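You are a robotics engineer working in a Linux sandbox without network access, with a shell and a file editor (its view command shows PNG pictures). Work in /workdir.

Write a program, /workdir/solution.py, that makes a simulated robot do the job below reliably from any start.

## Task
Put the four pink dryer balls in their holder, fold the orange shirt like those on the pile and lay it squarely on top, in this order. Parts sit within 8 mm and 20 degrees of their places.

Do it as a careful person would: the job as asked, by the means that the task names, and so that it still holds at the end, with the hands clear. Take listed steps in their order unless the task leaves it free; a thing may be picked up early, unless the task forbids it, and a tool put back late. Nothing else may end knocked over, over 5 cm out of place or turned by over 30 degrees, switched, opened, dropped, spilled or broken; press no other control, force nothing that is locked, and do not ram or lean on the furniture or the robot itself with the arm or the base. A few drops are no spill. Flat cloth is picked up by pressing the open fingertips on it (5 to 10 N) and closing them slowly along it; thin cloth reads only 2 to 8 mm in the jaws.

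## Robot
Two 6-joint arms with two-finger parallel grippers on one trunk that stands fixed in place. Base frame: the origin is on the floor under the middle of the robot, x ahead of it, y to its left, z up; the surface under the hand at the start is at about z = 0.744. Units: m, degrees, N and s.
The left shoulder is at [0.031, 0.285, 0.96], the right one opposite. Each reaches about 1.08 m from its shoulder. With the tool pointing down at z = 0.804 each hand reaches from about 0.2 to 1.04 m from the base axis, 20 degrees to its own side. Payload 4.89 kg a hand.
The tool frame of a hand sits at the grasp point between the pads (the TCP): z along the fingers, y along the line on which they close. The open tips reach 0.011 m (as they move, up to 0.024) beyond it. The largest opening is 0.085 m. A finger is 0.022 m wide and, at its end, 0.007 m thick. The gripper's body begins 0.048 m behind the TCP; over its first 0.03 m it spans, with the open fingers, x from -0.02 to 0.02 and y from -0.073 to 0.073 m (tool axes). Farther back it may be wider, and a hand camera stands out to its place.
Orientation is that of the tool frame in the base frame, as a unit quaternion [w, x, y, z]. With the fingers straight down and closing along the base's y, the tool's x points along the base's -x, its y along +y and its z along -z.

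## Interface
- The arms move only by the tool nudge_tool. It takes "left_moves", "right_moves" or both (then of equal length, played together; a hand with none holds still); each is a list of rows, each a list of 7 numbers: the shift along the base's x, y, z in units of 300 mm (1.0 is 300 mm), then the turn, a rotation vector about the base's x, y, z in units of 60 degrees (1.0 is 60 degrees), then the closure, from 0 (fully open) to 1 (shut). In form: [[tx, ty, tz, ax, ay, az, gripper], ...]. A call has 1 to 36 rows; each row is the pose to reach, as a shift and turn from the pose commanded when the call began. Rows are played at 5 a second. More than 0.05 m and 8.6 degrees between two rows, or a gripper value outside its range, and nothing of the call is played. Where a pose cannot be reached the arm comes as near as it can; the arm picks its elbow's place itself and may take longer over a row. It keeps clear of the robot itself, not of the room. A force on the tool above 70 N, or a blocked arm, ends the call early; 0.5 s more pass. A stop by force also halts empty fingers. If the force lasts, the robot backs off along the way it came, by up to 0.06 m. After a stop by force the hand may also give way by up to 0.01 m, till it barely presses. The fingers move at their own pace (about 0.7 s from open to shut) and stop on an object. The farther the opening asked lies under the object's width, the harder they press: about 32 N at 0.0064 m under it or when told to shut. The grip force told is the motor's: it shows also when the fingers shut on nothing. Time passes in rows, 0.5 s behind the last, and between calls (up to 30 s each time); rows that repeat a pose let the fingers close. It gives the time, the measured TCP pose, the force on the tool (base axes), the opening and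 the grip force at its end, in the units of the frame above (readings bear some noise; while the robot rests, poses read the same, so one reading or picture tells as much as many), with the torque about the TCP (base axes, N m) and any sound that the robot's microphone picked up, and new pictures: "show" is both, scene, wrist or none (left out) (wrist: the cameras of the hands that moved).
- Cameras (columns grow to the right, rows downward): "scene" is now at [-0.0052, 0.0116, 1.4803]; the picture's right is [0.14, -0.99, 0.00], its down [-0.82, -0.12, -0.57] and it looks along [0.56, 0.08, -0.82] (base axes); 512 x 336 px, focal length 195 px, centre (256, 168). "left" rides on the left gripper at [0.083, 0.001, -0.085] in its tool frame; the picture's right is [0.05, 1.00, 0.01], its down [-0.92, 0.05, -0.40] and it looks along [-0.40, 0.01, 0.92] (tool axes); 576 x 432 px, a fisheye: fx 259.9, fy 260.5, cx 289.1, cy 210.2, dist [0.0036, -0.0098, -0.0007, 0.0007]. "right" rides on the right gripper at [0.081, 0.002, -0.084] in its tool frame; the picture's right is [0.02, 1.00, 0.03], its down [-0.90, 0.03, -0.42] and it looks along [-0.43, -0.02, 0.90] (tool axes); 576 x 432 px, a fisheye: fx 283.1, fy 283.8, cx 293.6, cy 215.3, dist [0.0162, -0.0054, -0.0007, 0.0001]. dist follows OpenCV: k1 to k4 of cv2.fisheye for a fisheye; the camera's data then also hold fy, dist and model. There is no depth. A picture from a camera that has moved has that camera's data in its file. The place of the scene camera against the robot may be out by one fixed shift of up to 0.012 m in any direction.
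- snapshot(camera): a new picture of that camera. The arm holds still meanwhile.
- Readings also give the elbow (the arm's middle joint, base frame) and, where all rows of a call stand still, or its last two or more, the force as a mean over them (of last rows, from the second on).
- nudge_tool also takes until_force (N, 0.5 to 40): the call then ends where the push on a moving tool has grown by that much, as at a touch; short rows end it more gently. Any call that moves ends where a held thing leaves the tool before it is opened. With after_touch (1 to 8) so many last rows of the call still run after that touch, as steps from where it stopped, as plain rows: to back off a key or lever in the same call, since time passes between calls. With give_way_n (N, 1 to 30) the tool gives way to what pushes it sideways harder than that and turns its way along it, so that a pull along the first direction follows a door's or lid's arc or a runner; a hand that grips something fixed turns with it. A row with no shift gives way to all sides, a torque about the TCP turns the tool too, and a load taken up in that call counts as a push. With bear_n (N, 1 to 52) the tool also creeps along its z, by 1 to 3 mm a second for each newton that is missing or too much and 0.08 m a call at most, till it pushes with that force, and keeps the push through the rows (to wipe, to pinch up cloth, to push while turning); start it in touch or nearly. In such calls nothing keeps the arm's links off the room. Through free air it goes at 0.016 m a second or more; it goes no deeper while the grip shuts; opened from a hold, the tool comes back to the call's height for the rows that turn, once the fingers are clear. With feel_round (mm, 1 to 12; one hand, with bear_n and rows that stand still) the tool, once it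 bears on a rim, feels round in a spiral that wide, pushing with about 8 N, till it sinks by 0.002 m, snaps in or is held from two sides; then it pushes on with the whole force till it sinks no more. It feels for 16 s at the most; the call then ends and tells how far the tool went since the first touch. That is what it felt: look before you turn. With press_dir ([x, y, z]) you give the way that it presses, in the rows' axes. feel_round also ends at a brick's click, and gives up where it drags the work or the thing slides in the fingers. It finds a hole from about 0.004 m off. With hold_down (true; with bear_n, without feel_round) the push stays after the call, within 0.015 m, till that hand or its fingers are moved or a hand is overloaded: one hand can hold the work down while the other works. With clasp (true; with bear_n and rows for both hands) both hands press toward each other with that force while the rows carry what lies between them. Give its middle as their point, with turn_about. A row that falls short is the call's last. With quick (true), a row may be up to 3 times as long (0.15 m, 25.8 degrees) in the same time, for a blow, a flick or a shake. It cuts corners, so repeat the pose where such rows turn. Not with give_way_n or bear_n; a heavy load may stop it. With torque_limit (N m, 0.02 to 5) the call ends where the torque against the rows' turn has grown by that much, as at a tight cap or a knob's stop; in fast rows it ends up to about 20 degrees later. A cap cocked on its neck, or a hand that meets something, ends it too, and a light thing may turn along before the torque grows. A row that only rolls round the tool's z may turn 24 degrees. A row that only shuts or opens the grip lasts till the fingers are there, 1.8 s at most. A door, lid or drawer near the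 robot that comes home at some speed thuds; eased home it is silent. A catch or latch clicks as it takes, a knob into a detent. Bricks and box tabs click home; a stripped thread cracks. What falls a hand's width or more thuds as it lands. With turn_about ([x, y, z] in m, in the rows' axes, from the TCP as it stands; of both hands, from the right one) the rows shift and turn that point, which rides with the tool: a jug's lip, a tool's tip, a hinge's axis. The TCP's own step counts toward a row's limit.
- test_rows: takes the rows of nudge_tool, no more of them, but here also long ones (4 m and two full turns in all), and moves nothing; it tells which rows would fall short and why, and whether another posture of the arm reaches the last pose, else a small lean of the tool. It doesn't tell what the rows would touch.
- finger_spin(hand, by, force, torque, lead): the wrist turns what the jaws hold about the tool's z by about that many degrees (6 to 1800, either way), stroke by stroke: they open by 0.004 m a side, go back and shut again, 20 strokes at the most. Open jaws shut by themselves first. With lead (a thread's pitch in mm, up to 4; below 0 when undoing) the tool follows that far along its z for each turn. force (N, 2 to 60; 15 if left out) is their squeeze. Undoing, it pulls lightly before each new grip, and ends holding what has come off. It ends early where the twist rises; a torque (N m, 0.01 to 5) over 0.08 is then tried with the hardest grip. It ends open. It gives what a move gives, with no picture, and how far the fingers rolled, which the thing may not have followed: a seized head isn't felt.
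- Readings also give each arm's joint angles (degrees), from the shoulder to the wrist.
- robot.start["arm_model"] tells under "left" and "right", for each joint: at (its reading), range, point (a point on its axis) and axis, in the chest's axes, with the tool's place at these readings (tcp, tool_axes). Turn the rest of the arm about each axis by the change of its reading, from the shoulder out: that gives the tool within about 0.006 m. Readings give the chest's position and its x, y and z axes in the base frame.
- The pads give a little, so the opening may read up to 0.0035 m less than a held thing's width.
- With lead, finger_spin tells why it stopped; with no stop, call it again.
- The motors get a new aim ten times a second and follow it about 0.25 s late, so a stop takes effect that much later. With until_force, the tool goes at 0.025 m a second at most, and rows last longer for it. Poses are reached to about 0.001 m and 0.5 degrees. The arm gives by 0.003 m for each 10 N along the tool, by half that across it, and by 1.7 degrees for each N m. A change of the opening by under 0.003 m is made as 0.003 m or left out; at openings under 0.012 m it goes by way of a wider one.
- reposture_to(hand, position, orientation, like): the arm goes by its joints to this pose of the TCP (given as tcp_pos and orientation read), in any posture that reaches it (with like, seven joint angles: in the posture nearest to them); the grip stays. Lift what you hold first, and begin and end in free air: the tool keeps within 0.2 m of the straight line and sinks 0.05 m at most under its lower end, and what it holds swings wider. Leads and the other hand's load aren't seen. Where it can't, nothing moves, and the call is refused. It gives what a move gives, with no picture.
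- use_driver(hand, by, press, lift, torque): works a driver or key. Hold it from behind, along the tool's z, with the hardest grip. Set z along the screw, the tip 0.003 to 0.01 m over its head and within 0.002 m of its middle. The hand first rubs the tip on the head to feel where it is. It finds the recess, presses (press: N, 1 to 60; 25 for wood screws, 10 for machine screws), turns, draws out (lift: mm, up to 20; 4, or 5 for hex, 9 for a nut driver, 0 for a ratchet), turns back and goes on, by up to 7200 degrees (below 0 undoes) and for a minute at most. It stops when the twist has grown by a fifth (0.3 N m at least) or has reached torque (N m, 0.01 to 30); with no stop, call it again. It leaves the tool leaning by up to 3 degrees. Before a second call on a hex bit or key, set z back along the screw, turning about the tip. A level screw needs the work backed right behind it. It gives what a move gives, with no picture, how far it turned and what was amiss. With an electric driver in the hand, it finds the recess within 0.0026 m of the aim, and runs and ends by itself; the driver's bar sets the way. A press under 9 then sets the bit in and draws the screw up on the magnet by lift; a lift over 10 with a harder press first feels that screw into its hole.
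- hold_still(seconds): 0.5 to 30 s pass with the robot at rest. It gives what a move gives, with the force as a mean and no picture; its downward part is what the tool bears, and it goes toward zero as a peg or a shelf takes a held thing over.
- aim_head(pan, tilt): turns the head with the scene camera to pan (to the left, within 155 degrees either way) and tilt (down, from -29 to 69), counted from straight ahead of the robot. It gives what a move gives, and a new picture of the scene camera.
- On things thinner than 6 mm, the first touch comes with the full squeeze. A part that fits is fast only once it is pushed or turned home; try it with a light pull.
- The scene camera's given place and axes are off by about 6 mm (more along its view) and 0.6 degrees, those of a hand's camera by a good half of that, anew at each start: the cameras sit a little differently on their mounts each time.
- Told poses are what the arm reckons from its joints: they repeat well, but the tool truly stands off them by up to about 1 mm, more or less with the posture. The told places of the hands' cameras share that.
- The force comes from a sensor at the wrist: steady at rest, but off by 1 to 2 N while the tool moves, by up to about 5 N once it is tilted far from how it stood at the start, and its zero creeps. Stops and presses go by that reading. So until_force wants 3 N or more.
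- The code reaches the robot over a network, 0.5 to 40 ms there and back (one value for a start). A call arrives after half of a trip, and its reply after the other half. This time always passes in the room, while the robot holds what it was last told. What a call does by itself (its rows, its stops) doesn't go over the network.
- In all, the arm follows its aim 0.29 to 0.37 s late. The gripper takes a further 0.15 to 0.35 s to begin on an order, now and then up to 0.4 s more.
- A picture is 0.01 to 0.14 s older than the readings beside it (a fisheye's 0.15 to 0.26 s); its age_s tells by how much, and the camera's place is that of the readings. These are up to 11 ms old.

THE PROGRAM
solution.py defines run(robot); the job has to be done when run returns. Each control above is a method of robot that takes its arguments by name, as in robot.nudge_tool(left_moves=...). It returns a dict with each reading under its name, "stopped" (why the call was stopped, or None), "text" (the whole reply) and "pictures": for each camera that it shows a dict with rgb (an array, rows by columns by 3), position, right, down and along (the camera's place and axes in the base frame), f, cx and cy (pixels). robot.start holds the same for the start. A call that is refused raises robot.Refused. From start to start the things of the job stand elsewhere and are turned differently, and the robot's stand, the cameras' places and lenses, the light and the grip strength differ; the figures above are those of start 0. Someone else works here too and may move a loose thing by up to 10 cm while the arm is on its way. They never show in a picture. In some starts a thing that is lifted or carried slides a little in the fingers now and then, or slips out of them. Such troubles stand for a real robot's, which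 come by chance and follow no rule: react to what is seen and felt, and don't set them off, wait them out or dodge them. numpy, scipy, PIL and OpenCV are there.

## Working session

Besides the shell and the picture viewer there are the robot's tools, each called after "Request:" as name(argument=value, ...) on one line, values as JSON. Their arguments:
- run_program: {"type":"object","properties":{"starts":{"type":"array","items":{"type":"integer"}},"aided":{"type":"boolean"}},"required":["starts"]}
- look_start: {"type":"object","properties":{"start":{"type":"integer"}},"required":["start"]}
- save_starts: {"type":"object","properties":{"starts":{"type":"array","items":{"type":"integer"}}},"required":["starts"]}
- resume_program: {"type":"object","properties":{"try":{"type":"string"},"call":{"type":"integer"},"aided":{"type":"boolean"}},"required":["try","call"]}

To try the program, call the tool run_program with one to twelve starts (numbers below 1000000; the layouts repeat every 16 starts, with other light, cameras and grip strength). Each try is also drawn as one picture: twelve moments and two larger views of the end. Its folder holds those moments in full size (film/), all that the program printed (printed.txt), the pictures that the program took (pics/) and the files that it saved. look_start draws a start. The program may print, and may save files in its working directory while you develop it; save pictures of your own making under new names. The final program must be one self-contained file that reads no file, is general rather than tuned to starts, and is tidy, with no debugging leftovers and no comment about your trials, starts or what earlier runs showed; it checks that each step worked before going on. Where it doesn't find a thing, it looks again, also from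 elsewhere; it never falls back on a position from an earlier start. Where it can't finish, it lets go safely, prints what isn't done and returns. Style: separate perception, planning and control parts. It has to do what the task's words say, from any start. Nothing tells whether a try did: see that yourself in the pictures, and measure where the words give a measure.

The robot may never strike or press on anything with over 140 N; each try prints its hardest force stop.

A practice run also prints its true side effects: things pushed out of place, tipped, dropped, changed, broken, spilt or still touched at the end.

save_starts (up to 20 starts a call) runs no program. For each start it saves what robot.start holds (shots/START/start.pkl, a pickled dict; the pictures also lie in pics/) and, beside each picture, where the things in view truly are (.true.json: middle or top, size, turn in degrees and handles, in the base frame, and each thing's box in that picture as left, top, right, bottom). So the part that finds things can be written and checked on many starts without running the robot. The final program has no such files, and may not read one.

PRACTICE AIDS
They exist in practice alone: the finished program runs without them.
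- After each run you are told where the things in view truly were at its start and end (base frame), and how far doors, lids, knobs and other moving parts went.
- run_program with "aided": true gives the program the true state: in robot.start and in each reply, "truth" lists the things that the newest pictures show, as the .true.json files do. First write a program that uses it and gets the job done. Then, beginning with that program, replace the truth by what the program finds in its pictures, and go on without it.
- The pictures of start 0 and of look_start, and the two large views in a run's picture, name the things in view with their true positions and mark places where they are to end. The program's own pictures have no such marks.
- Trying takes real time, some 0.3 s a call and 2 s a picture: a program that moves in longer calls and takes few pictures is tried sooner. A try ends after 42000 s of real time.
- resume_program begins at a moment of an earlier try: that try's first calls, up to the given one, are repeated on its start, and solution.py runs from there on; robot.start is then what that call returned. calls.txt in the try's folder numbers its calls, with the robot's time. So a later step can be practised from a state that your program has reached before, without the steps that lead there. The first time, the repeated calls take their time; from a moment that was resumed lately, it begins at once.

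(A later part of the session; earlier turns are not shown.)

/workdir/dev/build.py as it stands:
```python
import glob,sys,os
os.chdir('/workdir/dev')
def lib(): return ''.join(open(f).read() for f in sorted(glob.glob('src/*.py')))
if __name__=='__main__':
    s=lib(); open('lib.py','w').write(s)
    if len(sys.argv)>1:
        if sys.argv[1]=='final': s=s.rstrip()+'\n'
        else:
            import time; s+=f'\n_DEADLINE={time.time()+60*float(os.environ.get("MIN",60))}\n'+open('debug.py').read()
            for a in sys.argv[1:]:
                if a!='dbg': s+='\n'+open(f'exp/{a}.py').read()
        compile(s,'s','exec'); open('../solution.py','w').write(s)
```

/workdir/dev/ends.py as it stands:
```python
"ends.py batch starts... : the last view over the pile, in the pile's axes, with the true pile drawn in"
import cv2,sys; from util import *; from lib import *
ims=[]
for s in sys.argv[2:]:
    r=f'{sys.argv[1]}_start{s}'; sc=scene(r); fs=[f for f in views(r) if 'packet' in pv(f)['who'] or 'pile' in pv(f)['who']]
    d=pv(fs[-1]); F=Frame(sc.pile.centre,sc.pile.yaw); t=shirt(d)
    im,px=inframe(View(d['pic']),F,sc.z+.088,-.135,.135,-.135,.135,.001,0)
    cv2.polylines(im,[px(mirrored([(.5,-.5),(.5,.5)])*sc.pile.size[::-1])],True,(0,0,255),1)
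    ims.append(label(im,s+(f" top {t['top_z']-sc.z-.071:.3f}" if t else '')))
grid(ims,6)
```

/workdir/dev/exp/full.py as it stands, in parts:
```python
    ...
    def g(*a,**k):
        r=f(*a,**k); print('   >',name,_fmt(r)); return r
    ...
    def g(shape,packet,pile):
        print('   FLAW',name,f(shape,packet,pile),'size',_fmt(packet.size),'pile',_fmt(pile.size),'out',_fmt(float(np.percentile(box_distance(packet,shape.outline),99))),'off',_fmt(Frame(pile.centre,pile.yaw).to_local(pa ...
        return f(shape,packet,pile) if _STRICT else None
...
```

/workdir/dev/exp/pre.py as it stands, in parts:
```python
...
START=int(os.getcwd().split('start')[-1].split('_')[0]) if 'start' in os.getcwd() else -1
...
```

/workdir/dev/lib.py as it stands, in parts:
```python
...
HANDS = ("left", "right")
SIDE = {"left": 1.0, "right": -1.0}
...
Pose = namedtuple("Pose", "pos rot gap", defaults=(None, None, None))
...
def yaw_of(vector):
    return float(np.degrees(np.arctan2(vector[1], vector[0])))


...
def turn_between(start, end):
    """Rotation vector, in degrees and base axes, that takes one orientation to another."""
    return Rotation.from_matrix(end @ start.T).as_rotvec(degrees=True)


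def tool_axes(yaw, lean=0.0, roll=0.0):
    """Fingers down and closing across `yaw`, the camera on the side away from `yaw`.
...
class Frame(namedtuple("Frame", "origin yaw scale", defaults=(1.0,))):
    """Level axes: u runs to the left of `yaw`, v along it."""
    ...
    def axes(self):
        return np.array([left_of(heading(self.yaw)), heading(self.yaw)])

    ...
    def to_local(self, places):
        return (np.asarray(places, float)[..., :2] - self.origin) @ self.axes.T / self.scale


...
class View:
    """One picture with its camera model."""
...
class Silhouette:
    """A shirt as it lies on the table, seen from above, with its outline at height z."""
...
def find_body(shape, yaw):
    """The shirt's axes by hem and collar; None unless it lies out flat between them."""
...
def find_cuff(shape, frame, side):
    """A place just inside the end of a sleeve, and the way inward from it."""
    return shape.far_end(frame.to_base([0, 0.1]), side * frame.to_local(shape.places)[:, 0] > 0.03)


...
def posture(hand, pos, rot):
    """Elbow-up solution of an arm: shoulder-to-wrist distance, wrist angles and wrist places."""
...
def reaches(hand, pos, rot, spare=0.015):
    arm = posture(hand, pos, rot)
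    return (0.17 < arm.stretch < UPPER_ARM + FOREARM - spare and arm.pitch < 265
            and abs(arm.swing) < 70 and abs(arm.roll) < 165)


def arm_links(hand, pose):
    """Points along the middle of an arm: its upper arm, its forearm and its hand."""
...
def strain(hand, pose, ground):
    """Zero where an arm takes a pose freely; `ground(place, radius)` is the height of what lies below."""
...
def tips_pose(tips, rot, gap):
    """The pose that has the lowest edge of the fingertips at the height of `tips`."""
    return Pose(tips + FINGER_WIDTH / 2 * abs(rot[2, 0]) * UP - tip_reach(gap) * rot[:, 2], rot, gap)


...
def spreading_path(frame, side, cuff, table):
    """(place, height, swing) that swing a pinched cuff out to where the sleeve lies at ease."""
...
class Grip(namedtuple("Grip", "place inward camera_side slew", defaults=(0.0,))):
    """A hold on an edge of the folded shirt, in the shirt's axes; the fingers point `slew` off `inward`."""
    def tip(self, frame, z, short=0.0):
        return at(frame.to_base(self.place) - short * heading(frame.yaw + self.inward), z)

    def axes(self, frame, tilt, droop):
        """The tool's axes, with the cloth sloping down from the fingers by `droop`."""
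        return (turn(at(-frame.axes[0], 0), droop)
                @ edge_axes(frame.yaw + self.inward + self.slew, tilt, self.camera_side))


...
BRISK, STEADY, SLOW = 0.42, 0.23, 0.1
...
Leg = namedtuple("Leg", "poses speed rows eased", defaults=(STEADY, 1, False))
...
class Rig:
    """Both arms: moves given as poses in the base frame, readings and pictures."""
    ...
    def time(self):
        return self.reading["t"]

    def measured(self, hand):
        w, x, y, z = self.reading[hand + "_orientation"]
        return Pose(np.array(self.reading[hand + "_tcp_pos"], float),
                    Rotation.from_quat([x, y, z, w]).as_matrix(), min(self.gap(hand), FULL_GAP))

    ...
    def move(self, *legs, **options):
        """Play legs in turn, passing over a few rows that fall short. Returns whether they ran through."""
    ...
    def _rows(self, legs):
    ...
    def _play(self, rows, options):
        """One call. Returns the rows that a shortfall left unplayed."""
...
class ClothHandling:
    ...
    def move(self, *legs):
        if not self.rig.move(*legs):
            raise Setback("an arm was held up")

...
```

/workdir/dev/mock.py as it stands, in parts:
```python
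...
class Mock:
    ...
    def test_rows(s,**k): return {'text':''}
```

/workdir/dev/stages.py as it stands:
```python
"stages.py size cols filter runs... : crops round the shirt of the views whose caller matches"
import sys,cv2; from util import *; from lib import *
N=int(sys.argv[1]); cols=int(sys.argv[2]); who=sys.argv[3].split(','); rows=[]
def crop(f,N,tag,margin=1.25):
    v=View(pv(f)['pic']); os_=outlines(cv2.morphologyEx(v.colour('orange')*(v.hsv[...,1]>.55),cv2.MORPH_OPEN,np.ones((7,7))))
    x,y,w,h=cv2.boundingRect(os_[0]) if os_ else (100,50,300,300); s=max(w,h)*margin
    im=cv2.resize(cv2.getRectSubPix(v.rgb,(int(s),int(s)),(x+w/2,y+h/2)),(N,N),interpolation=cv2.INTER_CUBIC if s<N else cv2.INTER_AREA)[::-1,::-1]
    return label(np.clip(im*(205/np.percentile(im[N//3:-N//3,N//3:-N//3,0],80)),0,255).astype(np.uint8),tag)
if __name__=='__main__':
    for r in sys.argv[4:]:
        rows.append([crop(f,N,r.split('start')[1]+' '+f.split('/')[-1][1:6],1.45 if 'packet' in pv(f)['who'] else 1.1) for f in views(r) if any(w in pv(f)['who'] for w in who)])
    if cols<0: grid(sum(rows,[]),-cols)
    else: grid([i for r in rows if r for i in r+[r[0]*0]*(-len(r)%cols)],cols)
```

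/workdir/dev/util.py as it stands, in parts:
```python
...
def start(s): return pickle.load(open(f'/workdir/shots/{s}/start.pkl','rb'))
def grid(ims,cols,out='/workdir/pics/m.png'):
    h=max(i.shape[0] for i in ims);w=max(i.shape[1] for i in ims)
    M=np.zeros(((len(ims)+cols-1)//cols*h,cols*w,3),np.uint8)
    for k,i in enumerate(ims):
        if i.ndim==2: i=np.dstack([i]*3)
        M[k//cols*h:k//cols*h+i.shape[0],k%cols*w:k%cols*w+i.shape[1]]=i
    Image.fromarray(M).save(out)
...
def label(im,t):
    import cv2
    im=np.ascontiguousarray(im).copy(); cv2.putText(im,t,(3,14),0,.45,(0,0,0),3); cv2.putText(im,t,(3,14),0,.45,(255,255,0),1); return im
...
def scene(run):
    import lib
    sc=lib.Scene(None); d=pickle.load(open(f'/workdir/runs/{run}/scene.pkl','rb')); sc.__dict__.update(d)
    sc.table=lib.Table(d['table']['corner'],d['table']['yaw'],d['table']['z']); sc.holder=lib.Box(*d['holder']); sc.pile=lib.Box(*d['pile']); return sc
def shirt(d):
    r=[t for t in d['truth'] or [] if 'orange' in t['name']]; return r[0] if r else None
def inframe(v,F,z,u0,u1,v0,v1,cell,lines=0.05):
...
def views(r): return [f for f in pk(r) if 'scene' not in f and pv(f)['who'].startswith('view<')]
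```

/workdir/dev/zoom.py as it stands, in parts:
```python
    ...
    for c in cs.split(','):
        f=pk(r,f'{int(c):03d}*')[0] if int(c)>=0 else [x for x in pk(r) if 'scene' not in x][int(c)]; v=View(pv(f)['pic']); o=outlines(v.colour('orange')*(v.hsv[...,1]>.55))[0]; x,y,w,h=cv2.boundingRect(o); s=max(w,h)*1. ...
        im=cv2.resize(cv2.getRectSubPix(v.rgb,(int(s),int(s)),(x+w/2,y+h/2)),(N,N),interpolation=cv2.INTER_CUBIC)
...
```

```bash
cd /workdir/runs; for s in 16 17 20 21 22 23 24 26 27 28 29 31; do echo "== $s"; grep -E "Beginning|FLAW|Done|Not done|Trace|Error|TEXT|plan_squaring \(" 012_start$s/log.txt | grep -v "TEXT stopped" | cut -c1-200; done
```

```text
== 16
Beginning again with the shirt: the shirt does not lie flat.
   FLAW fold_flaw None size (0.180,0.171) pile (0.169,0.166) out 0.003 off (0.614,-0.171) skew 20.396
     TEXT right hand out of reach, approached as far as the arm can: row 32 (row 32: the arm would meet the robot's body; short by 0.014 m and 2.0 degrees)
     TEXT right hand out of reach, approached as far as the arm can: row 1 (row 1: the arm would meet the robot's body; short by 0.028 m and 4.0 degrees)
     TEXT right hand out of reach, approached as far as the arm can: row 1 (row 1: the arm would meet the robot's body; short by 0.051 m and 7.0 degrees)
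     TEXT right hand out of reach, approached as far as the arm can: row 1 (row 1: the arm would meet the robot's body; short by 0.071 m and 10.0 degrees)
     TEXT right hand out of reach, approached as far as the arm can: row 1 (row 1: the arm would meet the robot's body; short by 0.075 m and 10.0 degrees)
Beginning again with the shirt: an arm was held up.
== 17
   FLAW fold_flaw None size (0.169,0.170) pile (0.168,0.165) out 0.008 off (0.746,-0.191) skew 64.913
   FLAW fold_flaw None size (0.149,0.159) pile (0.168,0.164) out 0.004 off (0.001,0.001) skew -7.684
   FLAW stack_flaw None size (0.149,0.159) pile (0.168,0.164) out 0.004 off (0.001,0.001) skew -7.684
Done: the balls are in their holder and the folded shirt lies on the pile.
== 20
   FLAW fold_flaw None size (0.189,0.185) pile (0.170,0.166) out 0.004 off (0.448,-0.285) skew 33.917
   FLAW fold_flaw None size (0.189,0.182) pile (0.170,0.166) out 0.005 off (-0.006,-0.005) skew -1.029
   FLAW stack_flaw None size (0.189,0.182) pile (0.170,0.166) out 0.005 off (-0.006,-0.005) skew -1.029
Done: the balls are in their holder and the folded shirt lies on the pile.
== 21
Beginning again with the shirt: the shirt does not lie flat.
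Beginning again with the shirt: the shirt does not lie flat.
Beginning again with the shirt: the shirt does not lie flat.
Beginning again with the shirt: the shirt does not lie flat.
== 22
   FLAW fold_flaw None size (0.191,0.182) pile (0.173,0.169) out 0.002 off (0.329,0.502) skew -49.639
   FLAW fold_flaw None size (0.163,0.178) pile (0.173,0.168) out 0.013 off (-0.003,-0.006) skew -1.751
   FLAW stack_flaw None size (0.163,0.178) pile (0.173,0.168) out 0.013 off (-0.003,-0.006) skew -1.751
Done: the balls are in their holder and the folded shirt lies on the pile.
== 23
     TEXT left hand out of reach, approached as far as the arm can: row 1 (row 1: joint 3 at its end (1 is at the shoulder); short by 0.022 m and 0.0 degrees)
   FLAW fold_flaw None size (0.176,0.181) pile (0.172,0.169) out 0.006 off (0.496,-0.217) skew 25.378
   > plan_squaring ((0.400,-0.403),(0.424,-0.385),-143.739)
   > plan_squaring ((0.400,-0.403),(0.424,-0.386),-143.739)
   > plan_squaring ((0.400,-0.403),(0.423,-0.385),-143.739)
   > plan_squaring ((0.399,-0.403),(0.423,-0.385),-143.739)
   FLAW fold_flaw None size (0.177,0.184) pile (0.172,0.168) out 0.009 off (-0.009,-0.008) skew 2.338
   FLAW stack_flaw None size (0.177,0.184) pile (0.172,0.168) out 0.009 off (-0.009,-0.008) skew 2.338
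Done: the balls are in their holder and the folded shirt lies on the pile.
== 24
   FLAW fold_flaw None size (0.177,0.177) pile (0.174,0.169) out 0.002 off (0.395,0.483) skew -26.880
   FLAW fold_flaw None size (0.173,0.182) pile (0.174,0.169) out 0.004 off (-0.002,-0.002) skew -0.849
   FLAW stack_flaw None size (0.173,0.182) pile (0.174,0.169) out 0.004 off (-0.002,-0.002) skew -0.849
Done: the balls are in their holder and the folded shirt lies on the pile.
== 26
   FLAW fold_flaw the folded shirt is not of the size of those on the pile size (0.182,0.194) pile (0.174,0.170) out 0.002 off (0.295,0.410) skew -57.020
   > plan_squaring ((0.465,-0.453),(0.495,-0.436),-150.054)
   > plan_squaring ((0.466,-0.453),(0.495,-0.436),-150.054)
   > plan_squaring ((0.467,-0.453),(0.496,-0.437),-150.054)
   > plan_squaring ((0.467,-0.452),(0.495,-0.436),-150.054)
   FLAW fold_flaw None size (0.177,0.185) pile (0.174,0.170) out 0.009 off (0.002,-0.014) skew 0.552
   FLAW stack_flaw None size (0.177,0.185) pile (0.174,0.170) out 0.009 off (0.002,-0.014) skew 0.552
Done: the balls are in their holder and the folded shirt lies on the pile.
== 27
   FLAW fold_flaw None size (0.167,0.169) pile (0.169,0.165) out 0.005 off (0.490,0.164) skew -14.561
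   > plan_squaring ((0.595,-0.548),(0.599,-0.516),-96.924)
   > plan_squaring ((0.595,-0.548),(0.598,-0.516),-96.924)
   > plan_squaring ((0.595,-0.548),(0.599,-0.515),-96.924)
   > plan_squaring ((0.595,-0.548),(0.599,-0.515),-96.924)
   FLAW fold_flaw None size (0.169,0.168) pile (0.169,0.165) out 0.007 off (-0.012,0.002) skew 1.157
   FLAW stack_flaw None size (0.169,0.168) pile (0.169,0.165) out 0.007 off (-0.012,0.002) skew 1.157
Done: the balls are in their holder and the folded shirt lies on the pile.
== 28
   FLAW fold_flaw None size (0.187,0.180) pile (0.174,0.170) out 0.004 off (0.002,0.510) skew -95.960
     TEXT right hand out of reach, approached as far as the arm can: row 4 (row 4: the arm would meet the other arm; short by 0.007 m and 0.0 degrees)
     TEXT left hand out of reach, approached as far as the arm can: row 1 (row 1: the arm would meet the other arm; short by 0.009 m and 0.0 degrees) | right hand out of reach, approached as far as th
     TEXT left hand out of reach, approached as far as the arm can: row 1 (row 1: the arm would meet the other arm; short by 0.019 m and 0.0 degrees) | right hand out of reach, approached as far as th
Beginning again with the shirt: an arm was held up.
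     TEXT left hand out of reach, approached as far as the arm can: row 3 (row 3: the arm would meet the other arm; short by 0.016 m and 0.0 degrees) | stops so far: 1
     TEXT left hand out of reach, approached as far as the arm can: row 1 (row 1: the arm would meet the other arm; short by 0.033 m and 0.0 degrees) | stops so far: 1
     TEXT left hand out of reach, approached as far as the arm can: row 1 (row 1: the arm would meet the other arm; short by 0.067 m and 0.0 degrees) | stops so far: 1
     TEXT left hand out of reach, approached as far as the arm can: row 1 (row 1: the arm would meet the other arm; short by 0.042 m and 0.0 degrees) | stops so far: 1
     TEXT left hand out of reach, approached as far as the arm can: row 1 (row 1: the arm would meet the other arm; short by 0.042 m and 0.0 degrees) | stops so far: 1
     TEXT right hand out of reach, approached as far as the arm can: row 5 (row 5: the arm would meet the other arm; short by 0.018 m and 0.0 degrees) | stops so far: 1
     TEXT right hand out of reach, approached as far as the arm can: row 1 (row 1: the arm would meet the other arm; short by 0.034 m and 0.0 degrees) | stops so far: 1
     TEXT right hand out of reach, approached as far as the arm can: row 1 (row 1: the arm would meet the other arm; short by 0.05 m and 0.0 degrees) | stops so far: 1
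     TEXT right hand out of reach, approached as far as the arm can: row 1 (row 1: the arm would meet the other arm; short by 0.05 m and 0.0 degrees) | stops so far: 1
     TEXT right hand out of reach, approached as far as the arm can: row 1 (row 1: the arm would meet the other arm; short by 0.05 m and 0.0 degrees) | stops so far: 1
     TEXT left hand out of reach, approached as far as the arm can: row 1 (row 1: the arm would meet the other arm; short by 0.034 m and 0.0 degrees) | stops so far: 1
     TEXT stops so far: 1
     TEXT stops so far: 1
     TEXT stops so far: 1
     TEXT stops so far: 1
     TEXT stops so far: 1
Beginning again with the shirt: the shirt is not in the fingers.
     TEXT stops so far: 1
     TEXT stops so far: 1
     TEXT stops so far: 1
     TEXT stops so far: 1
     TEXT stops so far: 1
     TEXT stops so far: 1
     TEXT stops so far: 1
     TEXT stops so far: 1
     TEXT stops so far: 1
     TEXT right hand out of reach, approached as far as the arm can: row 4 (row 4: joint 3 at its end (1 is at the shoulder); short by 0.01 m and 3.0 degrees) | stops so far: 1
     TEXT stops so far: 1
     TEXT stops so far: 1
     TEXT stops so far: 1
     TEXT stops so far: 1
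     TEXT stops so far: 1
     TEXT stops so far: 1
     TEXT stops so far: 1
     TEXT stops so far: 1
     TEXT stops so far: 1
     TEXT stops so far: 1
     TEXT stops so far: 1
     TEXT stops so far: 1
     TEXT stops so far: 1
     TEXT stops so far: 1
     TEXT stops so far: 1
     TEXT stops so far: 1
     TEXT stops so far: 1
     TEXT stops so far: 1 | stopped in row 17 (right hand): the force on the tool changed by as much as was asked; the commanded pose now lies on the row's line, as far along as the tool got
     TEXT stops so far: 1
     TEXT stops so far: 1
     TEXT stops so far: 1
     TEXT stops so far: 1
     TEXT stops so far: 1
     TEXT stops so far: 1
     TEXT stops so far: 1
     TEXT stops so far: 1
     TEXT stops so far: 1
     TEXT stops so far: 1
     TEXT stops so far: 1
     TEXT stops so far: 1
     TEXT stops so far: 1
     TEXT stops so far: 1
     TEXT stops so far: 1
     TEXT stops so far: 1
     TEXT stops so far: 1
     TEXT stops so far: 1
== 29
   FLAW fold_flaw the folded shirt is not of the size of those on the pile size (0.189,0.191) pile (0.172,0.166) out 0.003 off (0.272,0.548) skew -44.566
   FLAW fold_flaw None size (0.172,0.183) pile (0.171,0.166) out 0.006 off (-0.002,-0.006) skew 0.635
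   FLAW stack_flaw None size (0.172,0.183) pile (0.171,0.166) out 0.006 off (-0.002,-0.006) skew 0.635
Done: the balls are in their holder and the folded shirt lies on the pile.
== 31
     TEXT right hand out of reach, approached as far as the arm can: row 20 (row 20: the arm would meet the other arm; short by 0.024 m and 1.0 degrees)
     TEXT right hand out of reach, approached as far as the arm can: row 1 (row 1: the arm would meet the other arm; short by 0.022 m and 1.0 degrees)
     TEXT right hand out of reach, approached as far as the arm can: row 1 (row 1: the arm would meet the other arm; short by 0.023 m and 1.0 degrees)
     TEXT right hand out of reach, approached as far as the arm can: row 1 (row 1: the arm would meet the other arm; short by 0.023 m and 1.0 degrees)
     TEXT right hand out of reach, approached as far as the arm can: row 1 (row 1: the arm would meet the other arm; short by 0.023 m and 1.0 degrees)
Beginning again with the shirt: an arm was held up.
     TEXT right hand out of reach, approached as far as the arm can: row 2 (row 2: joint 3 at its end (1 is at the shoulder); short by 0.037 m and 7.0 degrees)
     TEXT right hand out of reach, approached as far as the arm can: row 1 (row 1: joint 3 at its end (1 is at the shoulder); short by 0.044 m and 8.0 degrees)
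     TEXT right hand out of reach, approached as far as the arm can: row 1 (row 1: joint 3 at its end (1 is at the shoulder); short by 0.052 m and 9.0 degrees)
     TEXT right hand out of reach, approached as far as the arm can: row 1 (row 1: joint 3 at its end (1 is at the shoulder); short by 0.046 m and 8.0 degrees)
     TEXT right hand out of reach, approached as far as the arm can: row 2 (row 2: joint 3 at its end (1 is at the shoulder); short by 0.022 m and 3.0 degrees)
     TEXT right hand out of reach, approached as far as the arm can: row 20 (row 20: the arm would meet the other arm; short by 0.025 m and 1.0 degrees)
     TEXT right hand out of reach, approached as far as the arm can: row 1 (row 1: the arm would meet the other arm; short by 0.023 m and 1.0 degrees)
     TEXT right hand out of reach, approached as far as the arm can: row 1 (row 1: the arm would meet the other arm; short by 0.024 m and 1.0 degrees)
     TEXT right hand out of reach, approached as far as the arm can: row 1 (row 1: the arm would meet the other arm; short by 0.024 m and 1.0 degrees)
     TEXT right hand out of reach, approached as far as the arm can: row 1 (row 1: the arm would meet the other arm; short by 0.024 m and 1.0 degrees)
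Beginning again with the shirt: an arm was held up.
     TEXT right hand out of reach, approached as far as the arm can: row 3 (row 3: joint 3 at its end (1 is at the shoulder); short by 0.023 m and 6.0 degrees)
     TEXT right hand out of reach, approached as far as the arm can: row 1 (row 1: joint 3 at its end (1 is at the shoulder); short by 0.03 m and 8.0 degrees)
     TEXT right hand out of reach, approached as far as the arm can: row 1 (row 1: joint 3 at its end (1 is at the shoulder); short by 0.029 m and 8.0 degrees)
     TEXT right hand out of reach, approached as far as the arm can: row 1 (row 1: joint 3 at its end (1 is at the shoulder); short by 0.047 m and 12.0 degrees)
     TEXT right hand out of reach, approached as far as the arm can: row 1 (row 1: joint 3 at its end (1 is at the shoulder); short by 0.022 m and 5.0 degrees)
Not done: the shirt is not folded on the pile (the orange shirt is not to be seen on the table).
```

```bash
cd /workdir/dev; cat > ev.sh <<'E'
#!/bin/bash
# ev.sh batch : compact list of events
cd /workdir/runs; for d in $1_start*; do echo "== ${d#*start} $(grep -E '^\[' $d/log.txt | tail -1 | grep -oE ' t=[0-9]+|real=[0-9]+' | tr '\n' ' ')"; grep -E "Beginning|FLAW|Not done|Trace|Error|out of reach|STOP" $d/log.txt | grep -v "as much as was asked\|row 1 (row 1\|touch_down\|STOP force\|STOP until" | sed 's/ *TEXT//; s/, approached as far as the arm can//; s/Beginning again with the shirt/AGAIN/; s/ *FLAW / /' | awk '{k=$0; sub(/^ (fold|stack)_flaw/,"",k); if(k!=p) print; p=k}' | cut -c1-150; done
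E
chmod +x ev.sh; sed -i 's/grid(ims,6)/grid(ims,4 if len(ims)<9 else 5 if len(ims)<11 else 6)/' ends.py; python3 ends.py 012 17 20 22 23 24 26 27 29
```

```text
(no output)
```

View /workdir/pics/m.png

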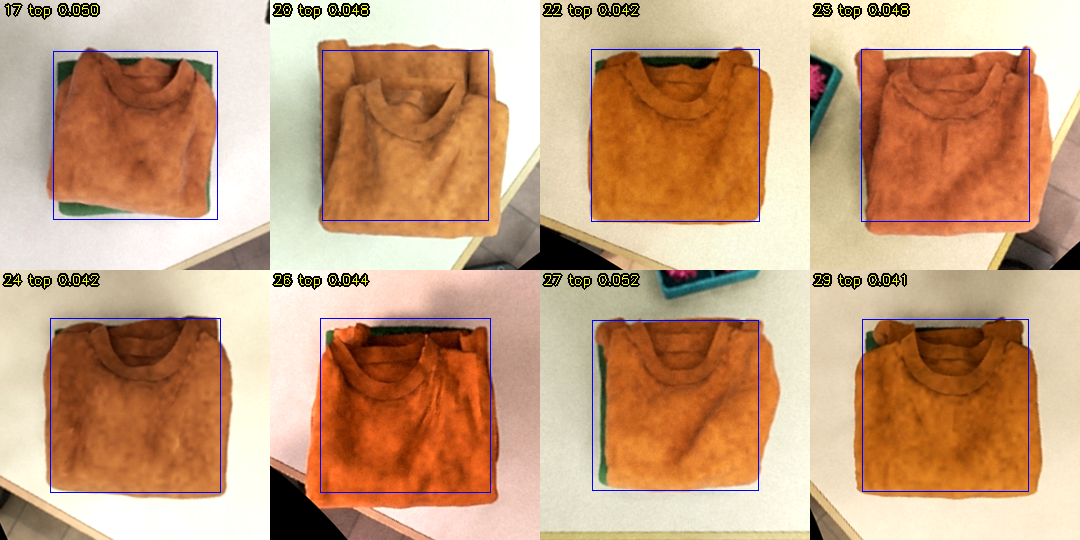

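```bash
cd /workdir/dev; cat > t9.py <<'E'
import cv2,sys; from util import *; from lib import *
ims=[]
for s in sys.argv[2:]:
    r=f'{sys.argv[1]}_start{s}'; sc=scene(r); fs=[f for f in views(r) if 'silhouette' in pv(f)['who'] or 'packet' in pv(f)['who']]
    pi=[i for i,f in enumerate(fs) if 'packet' in pv(f)['who']][0]; sp=[i for i,f in enumerate(fs[:pi]) if '_flat' in pv(f)['who']][-1]
    v=View(pv(fs[sp])['pic']); G=find_body(Silhouette(v,sc.table,v.pos[:2],sc.z+.004),-15)
    for f,z in ((fs[sp+1],.012),(fs[pi-1],.012),(fs[pi],.022)):
        d=pv(f); im,px=inframe(View(d['pic']),G,sc.z+z,-.115,.115,-.2,.21,.00145,0.04); t=shirt(d)
        ims.append(label(im,s+(f" top {t['top_z']-sc.z:.3f}" if t else '')))
grid(ims,9)
E
python3 t9.py 012 16 17 20 22 23 24 26 28 29
```

```text
(no output)
```

View /workdir/pics/m.png

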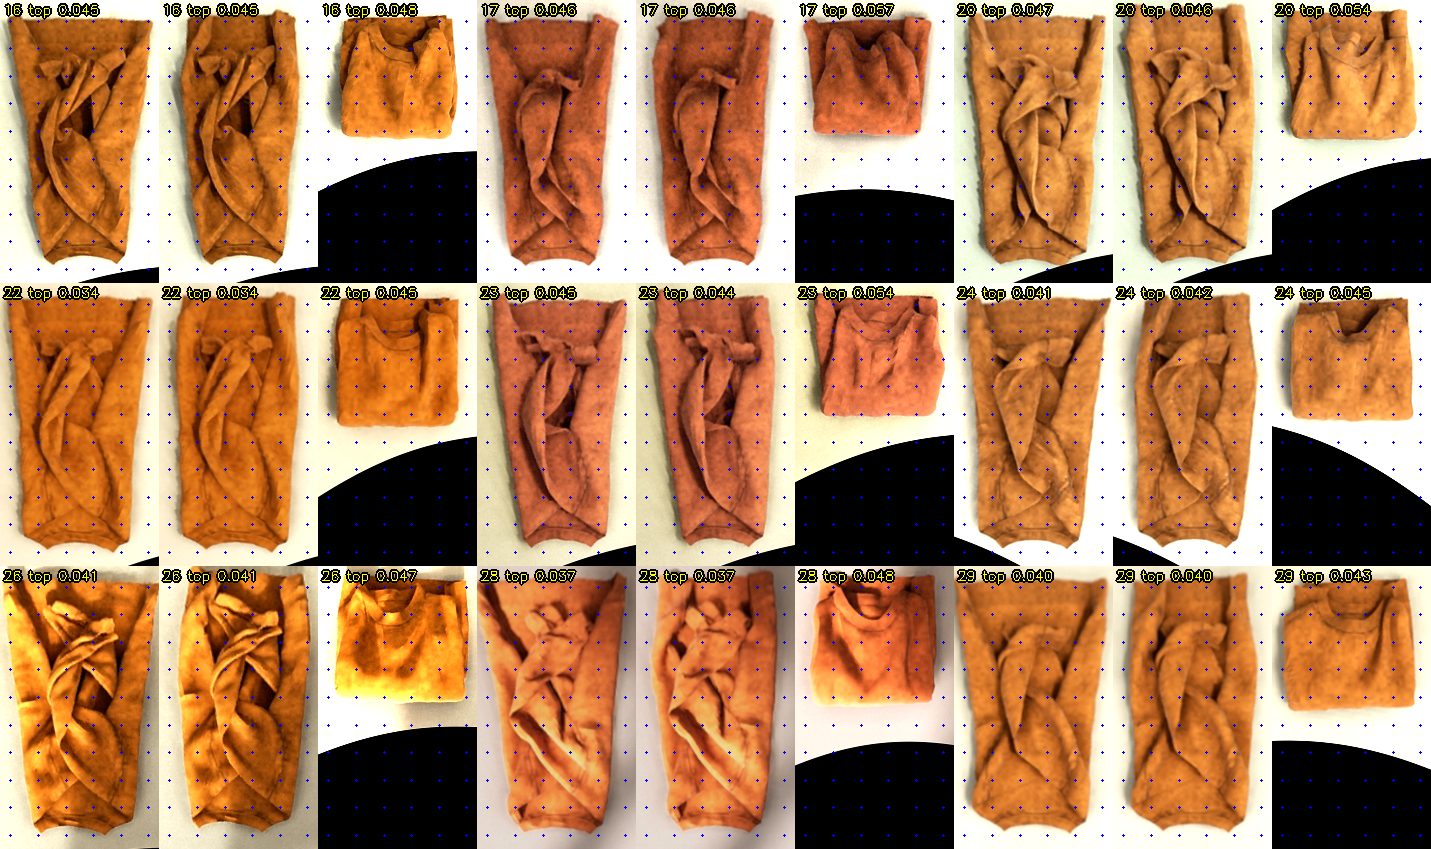

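```bash
cd /workdir/dev; python3 stages.py 200 -7 _flat_shirt,_lay_by_cuffs 012_start16 012_start21; cd ../runs; grep -E '^\[' 012_start31/log.txt | sed -n '/^\[8[0-9]\]/,/^\[11[0-9]\]/p' | sed 's/dt=.*real=[0-9]*//; s/ F\[[^]]*\]//g' | cut -c1-150 | head -32
```

```text
[80] _empty_cells<_put_in_holder<_stow rows=4  l:[0.45,0.5,1.096] g62.4 r:[0.975,-0.071,0.951] g62.1 
[82] _empty_cells<run<run rows=3  l:[0.45,0.5,1.096] g62.4 r:[0.951,-0.077,0.939] g62.1 
[84] view<look_at_pile<fold_and_stack rows=6q  l:[0.42,0.58,1.037] g85.2 r:[0.691,-0.08,0.973] g85.2 
[86] view<_find_shirt<run rows=9q  cpu=0.5 l:[0.618,0.547,1.072] g85.2 r:[0.42,-0.58,1.037] g85.2 
[88] _grab_heap<_take_body_with<_take_body rows=4q  l:[0.635,0.55,0.916] g85.2 r:[0.42,-0.58,1.037] g85.2 
[90] _grab_heap<_take_body_with<_take_body rows=7  l:[0.635,0.55,0.786] g10.8 
[91] face<_take_cuffs<_lay_by_cuffs rows=aim_head  
[92] _hang<_take_cuffs<_lay_by_cuffs rows=12q  l:[0.606,0.171,1.361] g9.6 r:[0.42,-0.58,1.036] g85.2 
[94] _take_lowest_point<_take_cuffs<_lay_by_cuffs rows=15q  l:[0.608,0.59,0.831] g9.6 
[95] release<_take_lowest_point<_take_cuffs rows=4  l:[0.608,0.59,0.891] g70.5 
[96] _take_lowest_point<_take_cuffs<_lay_by_cuffs rows=6q  l:[0.657,0.254,0.922] g85.2 
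[98] pinch<_take_lowest_point<_take_cuffs rows=15q  l:[0.565,0.231,0.763] g6.9 r:[0.42,-0.58,1.037] g85.2 
[99] _hang<_take_cuffs<_lay_by_cuffs rows=15q  l:[0.592,0.173,1.562] g6.9 r:[0.42,-0.58,1.037] g85.2 
[101] _take_lowest_point<_take_cuffs<_lay_by_cuffs rows=11q  l:[0.608,0.526,1.281] g6.9 
[102] _take_lowest_point<_take_cuffs<_lay_by_cuffs rows=11q  r:[0.657,0.17,0.921] g85.2 
[104] pinch<_take_lowest_point<_take_cuffs rows=16q  r:[0.647,0.252,0.762] g3.9 
[105] _lay_by_cuffs<run<fold_and_stack rows=10q  cpu=0.5 l:[0.749,0.786,1.07] g6.9 r:[0.703,0.164,1.072] g3.9 
[106] _lay_by_cuffs<run<fold_and_stack rows=17  l:[0.754,0.852,1.072] g7.2 r:[0.701,0.1,1.071] g3.9 STOP stopped in row 16 (left hand): the force on t
[107] _lay_by_cuffs<run<fold_and_stack rows=15  l:[0.554,0.857,0.772] g7.2 r:[0.502,0.122,0.773] g3.9 
[108] release<_lay_by_cuffs<run rows=4  l:[0.554,0.856,0.832] g39.9 r:[0.503,0.122,0.833] g39.9 
[109] view<silhouette<_lay_by_cuffs rows=12q  l:[0.622,0.482,1.051] g85.2 r:[0.42,-0.58,1.037] g85.2 
[111] pinch<_lay_by_hem<run rows=22q  l:[0.727,0.613,0.764] g2.4 r:[0.715,0.381,0.764] g3.3 
```

View /workdir/pics/m.png

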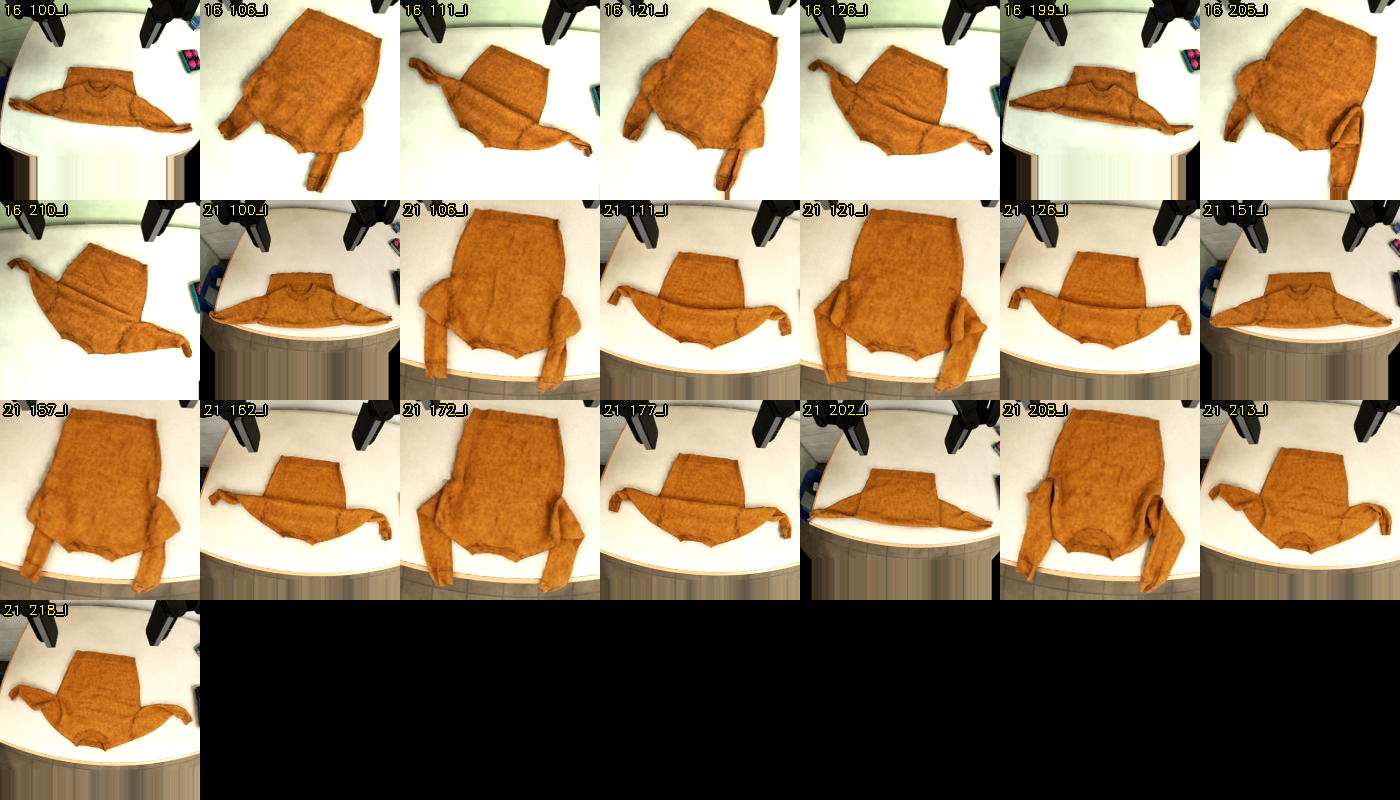

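```bash
cd /workdir/dev; cat > t8.py <<'E'
"t8.py run:call,call ... : flat views in the axes of the first, with the planned spreading paths"
import cv2,sys; from util import *; from lib import *
ims=[]
for a in sys.argv[2:]:
    r,cs=a.split(':'); r=r.replace('s','_start'); sc=scene(r); G=None
    for c in cs.split(','):
        v=View(pv(pk(r,f'{int(c):03d}*')[0])['pic']); sh=Silhouette(v,sc.table,v.pos[:2],sc.z+.004); first=G is None
        B=find_body(sh,sc.table.yaw-10); G=G or B
        im,px=inframe(v,G,sc.z+.004,-.44,.44,-.3,.22,.0019,0.1)
        if first:
            for s in(1,-1):
                cuff=find_cuff(sh,G,s)[0]; P=[cuff]+[p[0] for p in spreading_path(G,s,cuff,sc.table)]
                cv2.polylines(im,[px(G._replace(scale=1).to_local(np.array(P)))],False,(0,160,0),1)
        ims.append(label(im,f'{a} {c} '+(f'{B.scale:.3f}' if B else 'none')))
grid(ims,int(sys.argv[1]))
E
for s in 22 24 29 20; do ls ../runs/012_start$s/v1[0-2]*_left.pkl | xargs -n1 basename | tr '\n' ' '; echo; done; python3 t8.py 4 012s21:106,111 012s21:121,126 012s16:106,111 012s24:106,111 012s22:106,111 012s29:106,111; python3 -c "
from PIL import Image; i=Image.open('/workdir/pics/m.png'); i.resize((i.width*4//5,i.height*4//5),Image.LANCZOS).save('/workdir/pics/m.png')"
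```

```text
v111_left.pkl v117_left.pkl v122_left.pkl v124_left.pkl 
v100_left.pkl v106_left.pkl v111_left.pkl v113_left.pkl v121_left.pkl v129_left.pkl 
v100_left.pkl v106_left.pkl v111_left.pkl v113_left.pkl v121_left.pkl v129_left.pkl 
v100_left.pkl v106_left.pkl v111_left.pkl v116_left.pkl v118_left.pkl v126_left.pkl Traceback (most recent call last):
  File "/workdir/dev/t8.py", line 7, in <module>
    v=View(pv(pk(r,f'{int(c):03d}*')[0])['pic']); sh=Silhouette(v,sc.table,v.pos[:2],sc.z+.004); first=G is None
              ~~~~~~~~~~~~~~~~~~~~~~^^^
IndexError: list index out of range
```

View /workdir/pics/m.png

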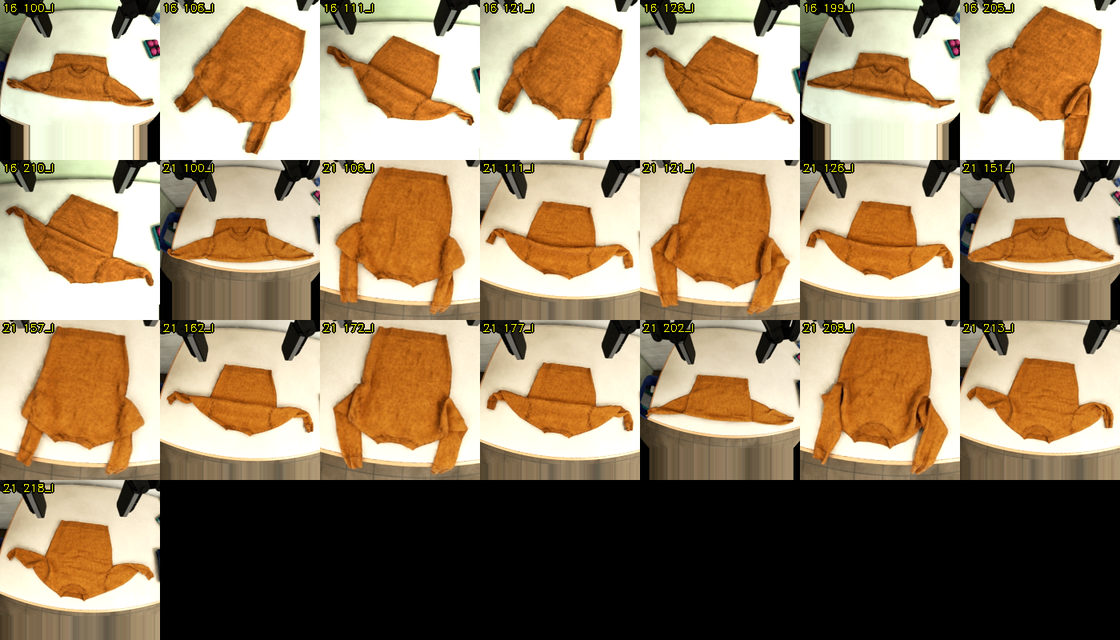

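```bash
cd /workdir/dev; sed -i 's/.0019,0.1/.0024,0.1/' t8.py; python3 t8.py 4 012s21:106,111 012s21:121,126 012s16:106,111 012s24:106,111 012s22:117,122 012s29:106,111 012s20:106,111 012s27:106,111
```

```text
(no output)
```

View /workdir/pics/m.png

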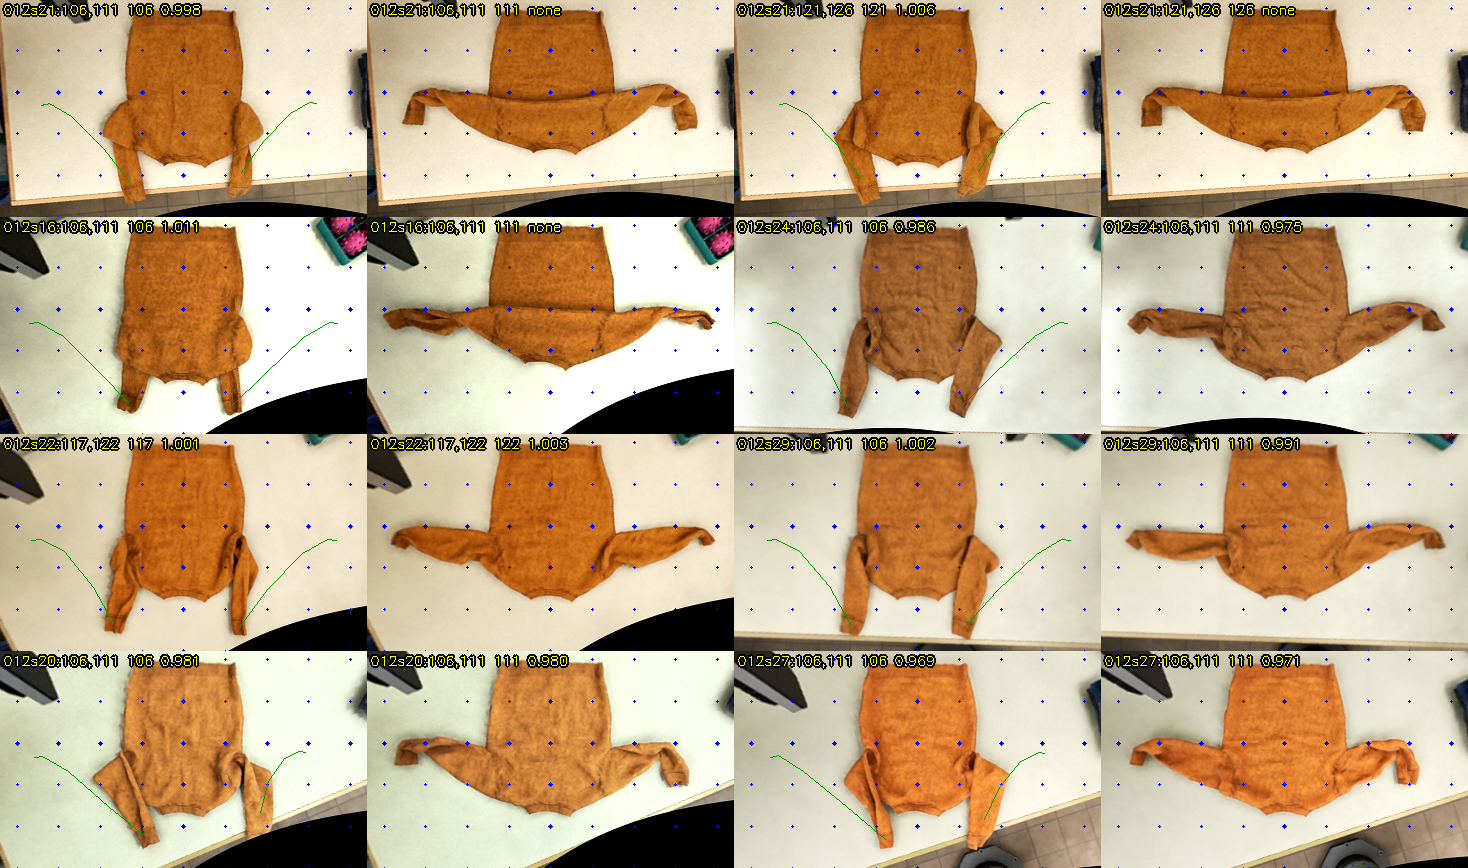

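```bash
cd /workdir/runs; f(){ grep -E '^\[|Begin' 012_start$1/log.txt | sed -n "/^\[$2\]/,/^\[$3\]/p" | sed 's/dt=.*real=[0-9]*//; s/<[a-z_<]* / /' | if [ -z "$4" ]; then sed 's/ F\[[^]]*\]//g'; else cat; fi | cut -c1-${4:-120}; }; f 31 112 124; echo; f 31 140 156; echo 28; grep -n "STOP" 012_start28/log.txt | grep -v "as much" | cut -c1-330; n=$(grep -B1 -m1 "other arm" 012_start28/log.txt | grep -oE '^\[[0-9]+' | tr -d '['); f 28 $((n-1)) $((n+12)) 140; echo 16; grep -B1 -m1 "robot's body" 012_start16/log.txt | cut -c1-200
```

```text
[112] _lay_by_hem rows=22q  l:[0.493,0.641,1.25] g2.4 r:[0.388,0.439,1.253] g2.7 
[113] _lay_by_hem rows=2  l:[0.493,0.641,1.25] g2.4 r:[0.387,0.44,1.253] g2.7 
[114] _lay_by_hem rows=1  l:[0.493,0.641,1.25] g2.4 r:[0.387,0.44,1.253] g2.7 
[115] _lay_by_hem rows=1  l:[0.493,0.641,1.25] g2.4 r:[0.387,0.44,1.253] g2.7 
[116] _lay_by_hem rows=1  l:[0.493,0.641,1.25] g2.4 r:[0.387,0.44,1.253] g2.7 
Beginning again with the shirt: an arm was held up.
[117] put_down rows=3  l:[0.493,0.642,1.25] g30.3 
[118] put_down rows=14q  l:[0.457,0.611,1.243] g57.6 r:[0.464,0.36,1.246] g2.7 
[119] put_down rows=13q  l:[0.448,0.604,1.242] g64.5 r:[0.472,0.351,1.244] g2.7 
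[120] put_down rows=13q  l:[0.439,0.596,1.24] g71.7 r:[0.475,0.346,1.242] g2.7 
[121] put_down rows=12q  l:[0.432,0.59,1.232] g76.5 r:[0.483,0.337,1.239] g2.7 
[122] put_down rows=10q  l:[0.424,0.584,1.195] g82.5 r:[0.545,0.276,1.166] g2.7 
[123] put_down rows=3  r:[0.545,0.276,1.166] g30.0 
[124] view rows=13q  cpu=0.4 l:[0.591,0.507,1.072] g85.2 r:[0.42,-0.58,1.036] g85.2 

28
155:[165] _carry<run<fold_and_stack rows=4 dt=0.6 t=357.9 real=3428 l:[0.726,-0.252,0.85] F[0.7,0.6,0.8] g35.6 r:[0.869,-0.272,0.847] F[-0.6,-0.3,1.3] g36.4 STOP stopped in row 1 (left hand): the arm was blocked (arm near the other arm); the commanded pose is now the measured one
[162] _carry rows=26  l:[0.738,-0.254,0.839] F[0.5,0.6,2.1] g5.6 r:[0.866,-0.27,0.844] F[-1.0,-0.9,2.1] g4.4 
[163] _carry rows=10  l:[0.726,-0.252,0.85] F[0.7,0.5,0.9] g35.6 r:[0.869,-0.272,0.847] F[0.1,0.2,1.5] g36.4 
[164] _carry rows=6  l:[0.726,-0.252,0.85] F[1.1,0.3,1.0] g35.6 r:[0.868,-0.272,0.847] F[0.2,0.3,1.5] g36.4 
[165] _carry rows=4  l:[0.726,-0.252,0.85] F[0.7,0.6,0.8] g35.6 r:[0.869,-0.272,0.847] F[-0.6,-0.3,1.3] g36.4 STOP stopped in row 1 (left ha
Beginning again with the shirt: an arm was held up.
[166] put_down rows=7  l:[0.726,-0.252,0.851] F[0.7,0.7,0.9] g35.6 
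[167] put_down rows=4  l:[0.726,-0.252,0.851] F[0.8,0.6,1.1] g35.6 
[168] put_down rows=2q  l:[0.726,-0.252,0.851] F[1.0,0.7,1.0] g35.6 
[169] put_down rows=2  l:[0.726,-0.252,0.851] F[0.9,0.8,0.9] g35.6 
[170] put_down rows=2  l:[0.726,-0.252,0.851] F[0.8,0.6,1.0] g35.6 
[171] put_down rows=7  r:[0.869,-0.272,0.882] F[-0.7,0.6,0.7] g36.4 
[172] put_down rows=2  r:[0.869,-0.273,0.884] F[0.2,0.3,1.1] g36.4 
[173] put_down rows=1q  r:[0.869,-0.273,0.885] F[-0.1,0.6,1.3] g36.4 
[174] put_down rows=1q  r:[0.869,-0.273,0.885] F[0.0,0.4,1.4] g36.4 
[175] put_down rows=1q  r:[0.869,-0.273,0.885] F[-0.2,0.6,1.2] g36.4 
16
[161] _carry<run<fold_and_stack rows=36 dt=7.0 t=346.8 real=3628 l:[0.476,-0.294,1.01] F[1.2,-1.1,-0.6] g6.5 r:[0.408,-0.375,1.011] F[-0.1,-0.9,0.4] g5.6 
     TEXT right hand out of reach, approached as far as the arm can: row 32 (row 32: the arm would meet the robot's body; short by 0.014 m and 2.0 degrees)
```

```bash
cd /workdir/dev; cat > exp/col.py <<'E'
def run(robot):
    rig=Rig(robot); rng=np.random.default_rng(START); data=[]; tests=[]
    ground=lambda p,r:0.9
    def pair(c,yaw,half,ang,gap):
        F=Frame(c[:2],yaw)
        return {h:tips_pose(g.tip(F,c[2]),g.axes(F,*ang[h][:2]),gap) for h in HANDS for g in [Grip(np.array([SIDE[h]*half,0]),-90*SIDE[h],-SIDE[h],ang[h][2])]}
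    def clear(P): return cdist(*(np.vstack(arm_links(*it)) for it in P.items())).min()
    def play(*legs):
        rows=rig._rows(legs)
        while rows:
            if rig._play(rows[:36],{}) or rig.reading['stopped'] or 'out of reach' in rig.reading['text']: return False
            rows=rows[36:]
        return True
    def note(): data.append(({h:tuple(rig.measured(h)) for h in HANDS},{h:rig.reading[h+'_joint angles'] for h in HANDS},[l for l in rig.reading['text'].split('\n') if 'reach' in l or 'stopped' in l]))
    home={h:Pose(np.array([.55,.3*SIDE[h],1.12]),tool_axes(0),0.0) for h in HANDS}
    play(Leg(home)); _pickle.dump(robot.start['arm_model'],open('arm.pkl','wb'))
    t0=_time.time()
    while _time.time()<t0+170:
        h=HANDS[rng.integers(2)]; pos=np.array([rng.uniform(.15,.5),rng.uniform(-.3,.7)*SIDE[h],rng.uniform(.75,1.3)])
        P=Pose(pos,tool_axes(rng.uniform(-70,70),rng.uniform(-40,40),rng.uniform(-60,60)),0.)
        a=posture(h,*P[:2])
        if not reaches(h,*P[:2]) or (a.stretch>.3 and pos[0]>.3): continue
        rows=[r[h] for r in rig._rows([Leg({h:P},BRISK,30)])][:36]; s=rig.aim[h]
        r=robot.test_rows(**{h+'_moves':[[*((p.pos-s.pos)/.3).tolist(),*(turn_between(s.rot,p.rot)/60).tolist(),1.0] for p in rows]})
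        tests.append((h,[tuple(p) for p in rows],r['text']))
    _pickle.dump(tests,open('tests.pkl','wb'))
    while _time.time()<t0+660:
        c=np.array([rng.uniform(.38,.8),rng.uniform(-.6,.6),rng.choice([1.0,1.0,1.05,1.25])]); out=yaw_of(c-[.06,0,0]); gap=rng.choice([0,.036])
        ang={h:(rng.uniform(0,60),rng.uniform(-30,45),rng.uniform(-15,30)*SIDE[h]) for h in HANDS}
        A=pair(c,out,.2,{h:(25,10,0) for h in HANDS},gap); B=pair(c,out+rng.uniform(-110,110),rng.uniform(.05,.13),ang,gap)
        if not .07<clear(B)<.19 or clear(A)<.22 or max(strain(*it,ground) for P in(A,B) for it in P.items())>0: continue
        if not play(Leg(A,BRISK)): note(); rig.move(Leg(home)); continue
        play(Leg(B,.2)); note()
        if not play(Leg(A)):
            note()
            for h in HANDS:
                try: rig.reading=robot.reposture_to(hand=h,position=home[h].pos.tolist(),orientation=[0,0,1,0]); rig.aim[h]=rig.measured(h)
                except robot.Refused: pass
            rig.move(Leg(home))
        _pickle.dump(data,open('data.pkl','wb'))
E
MIN=30 python3 build.py pre col
```

```text
(no output)
```

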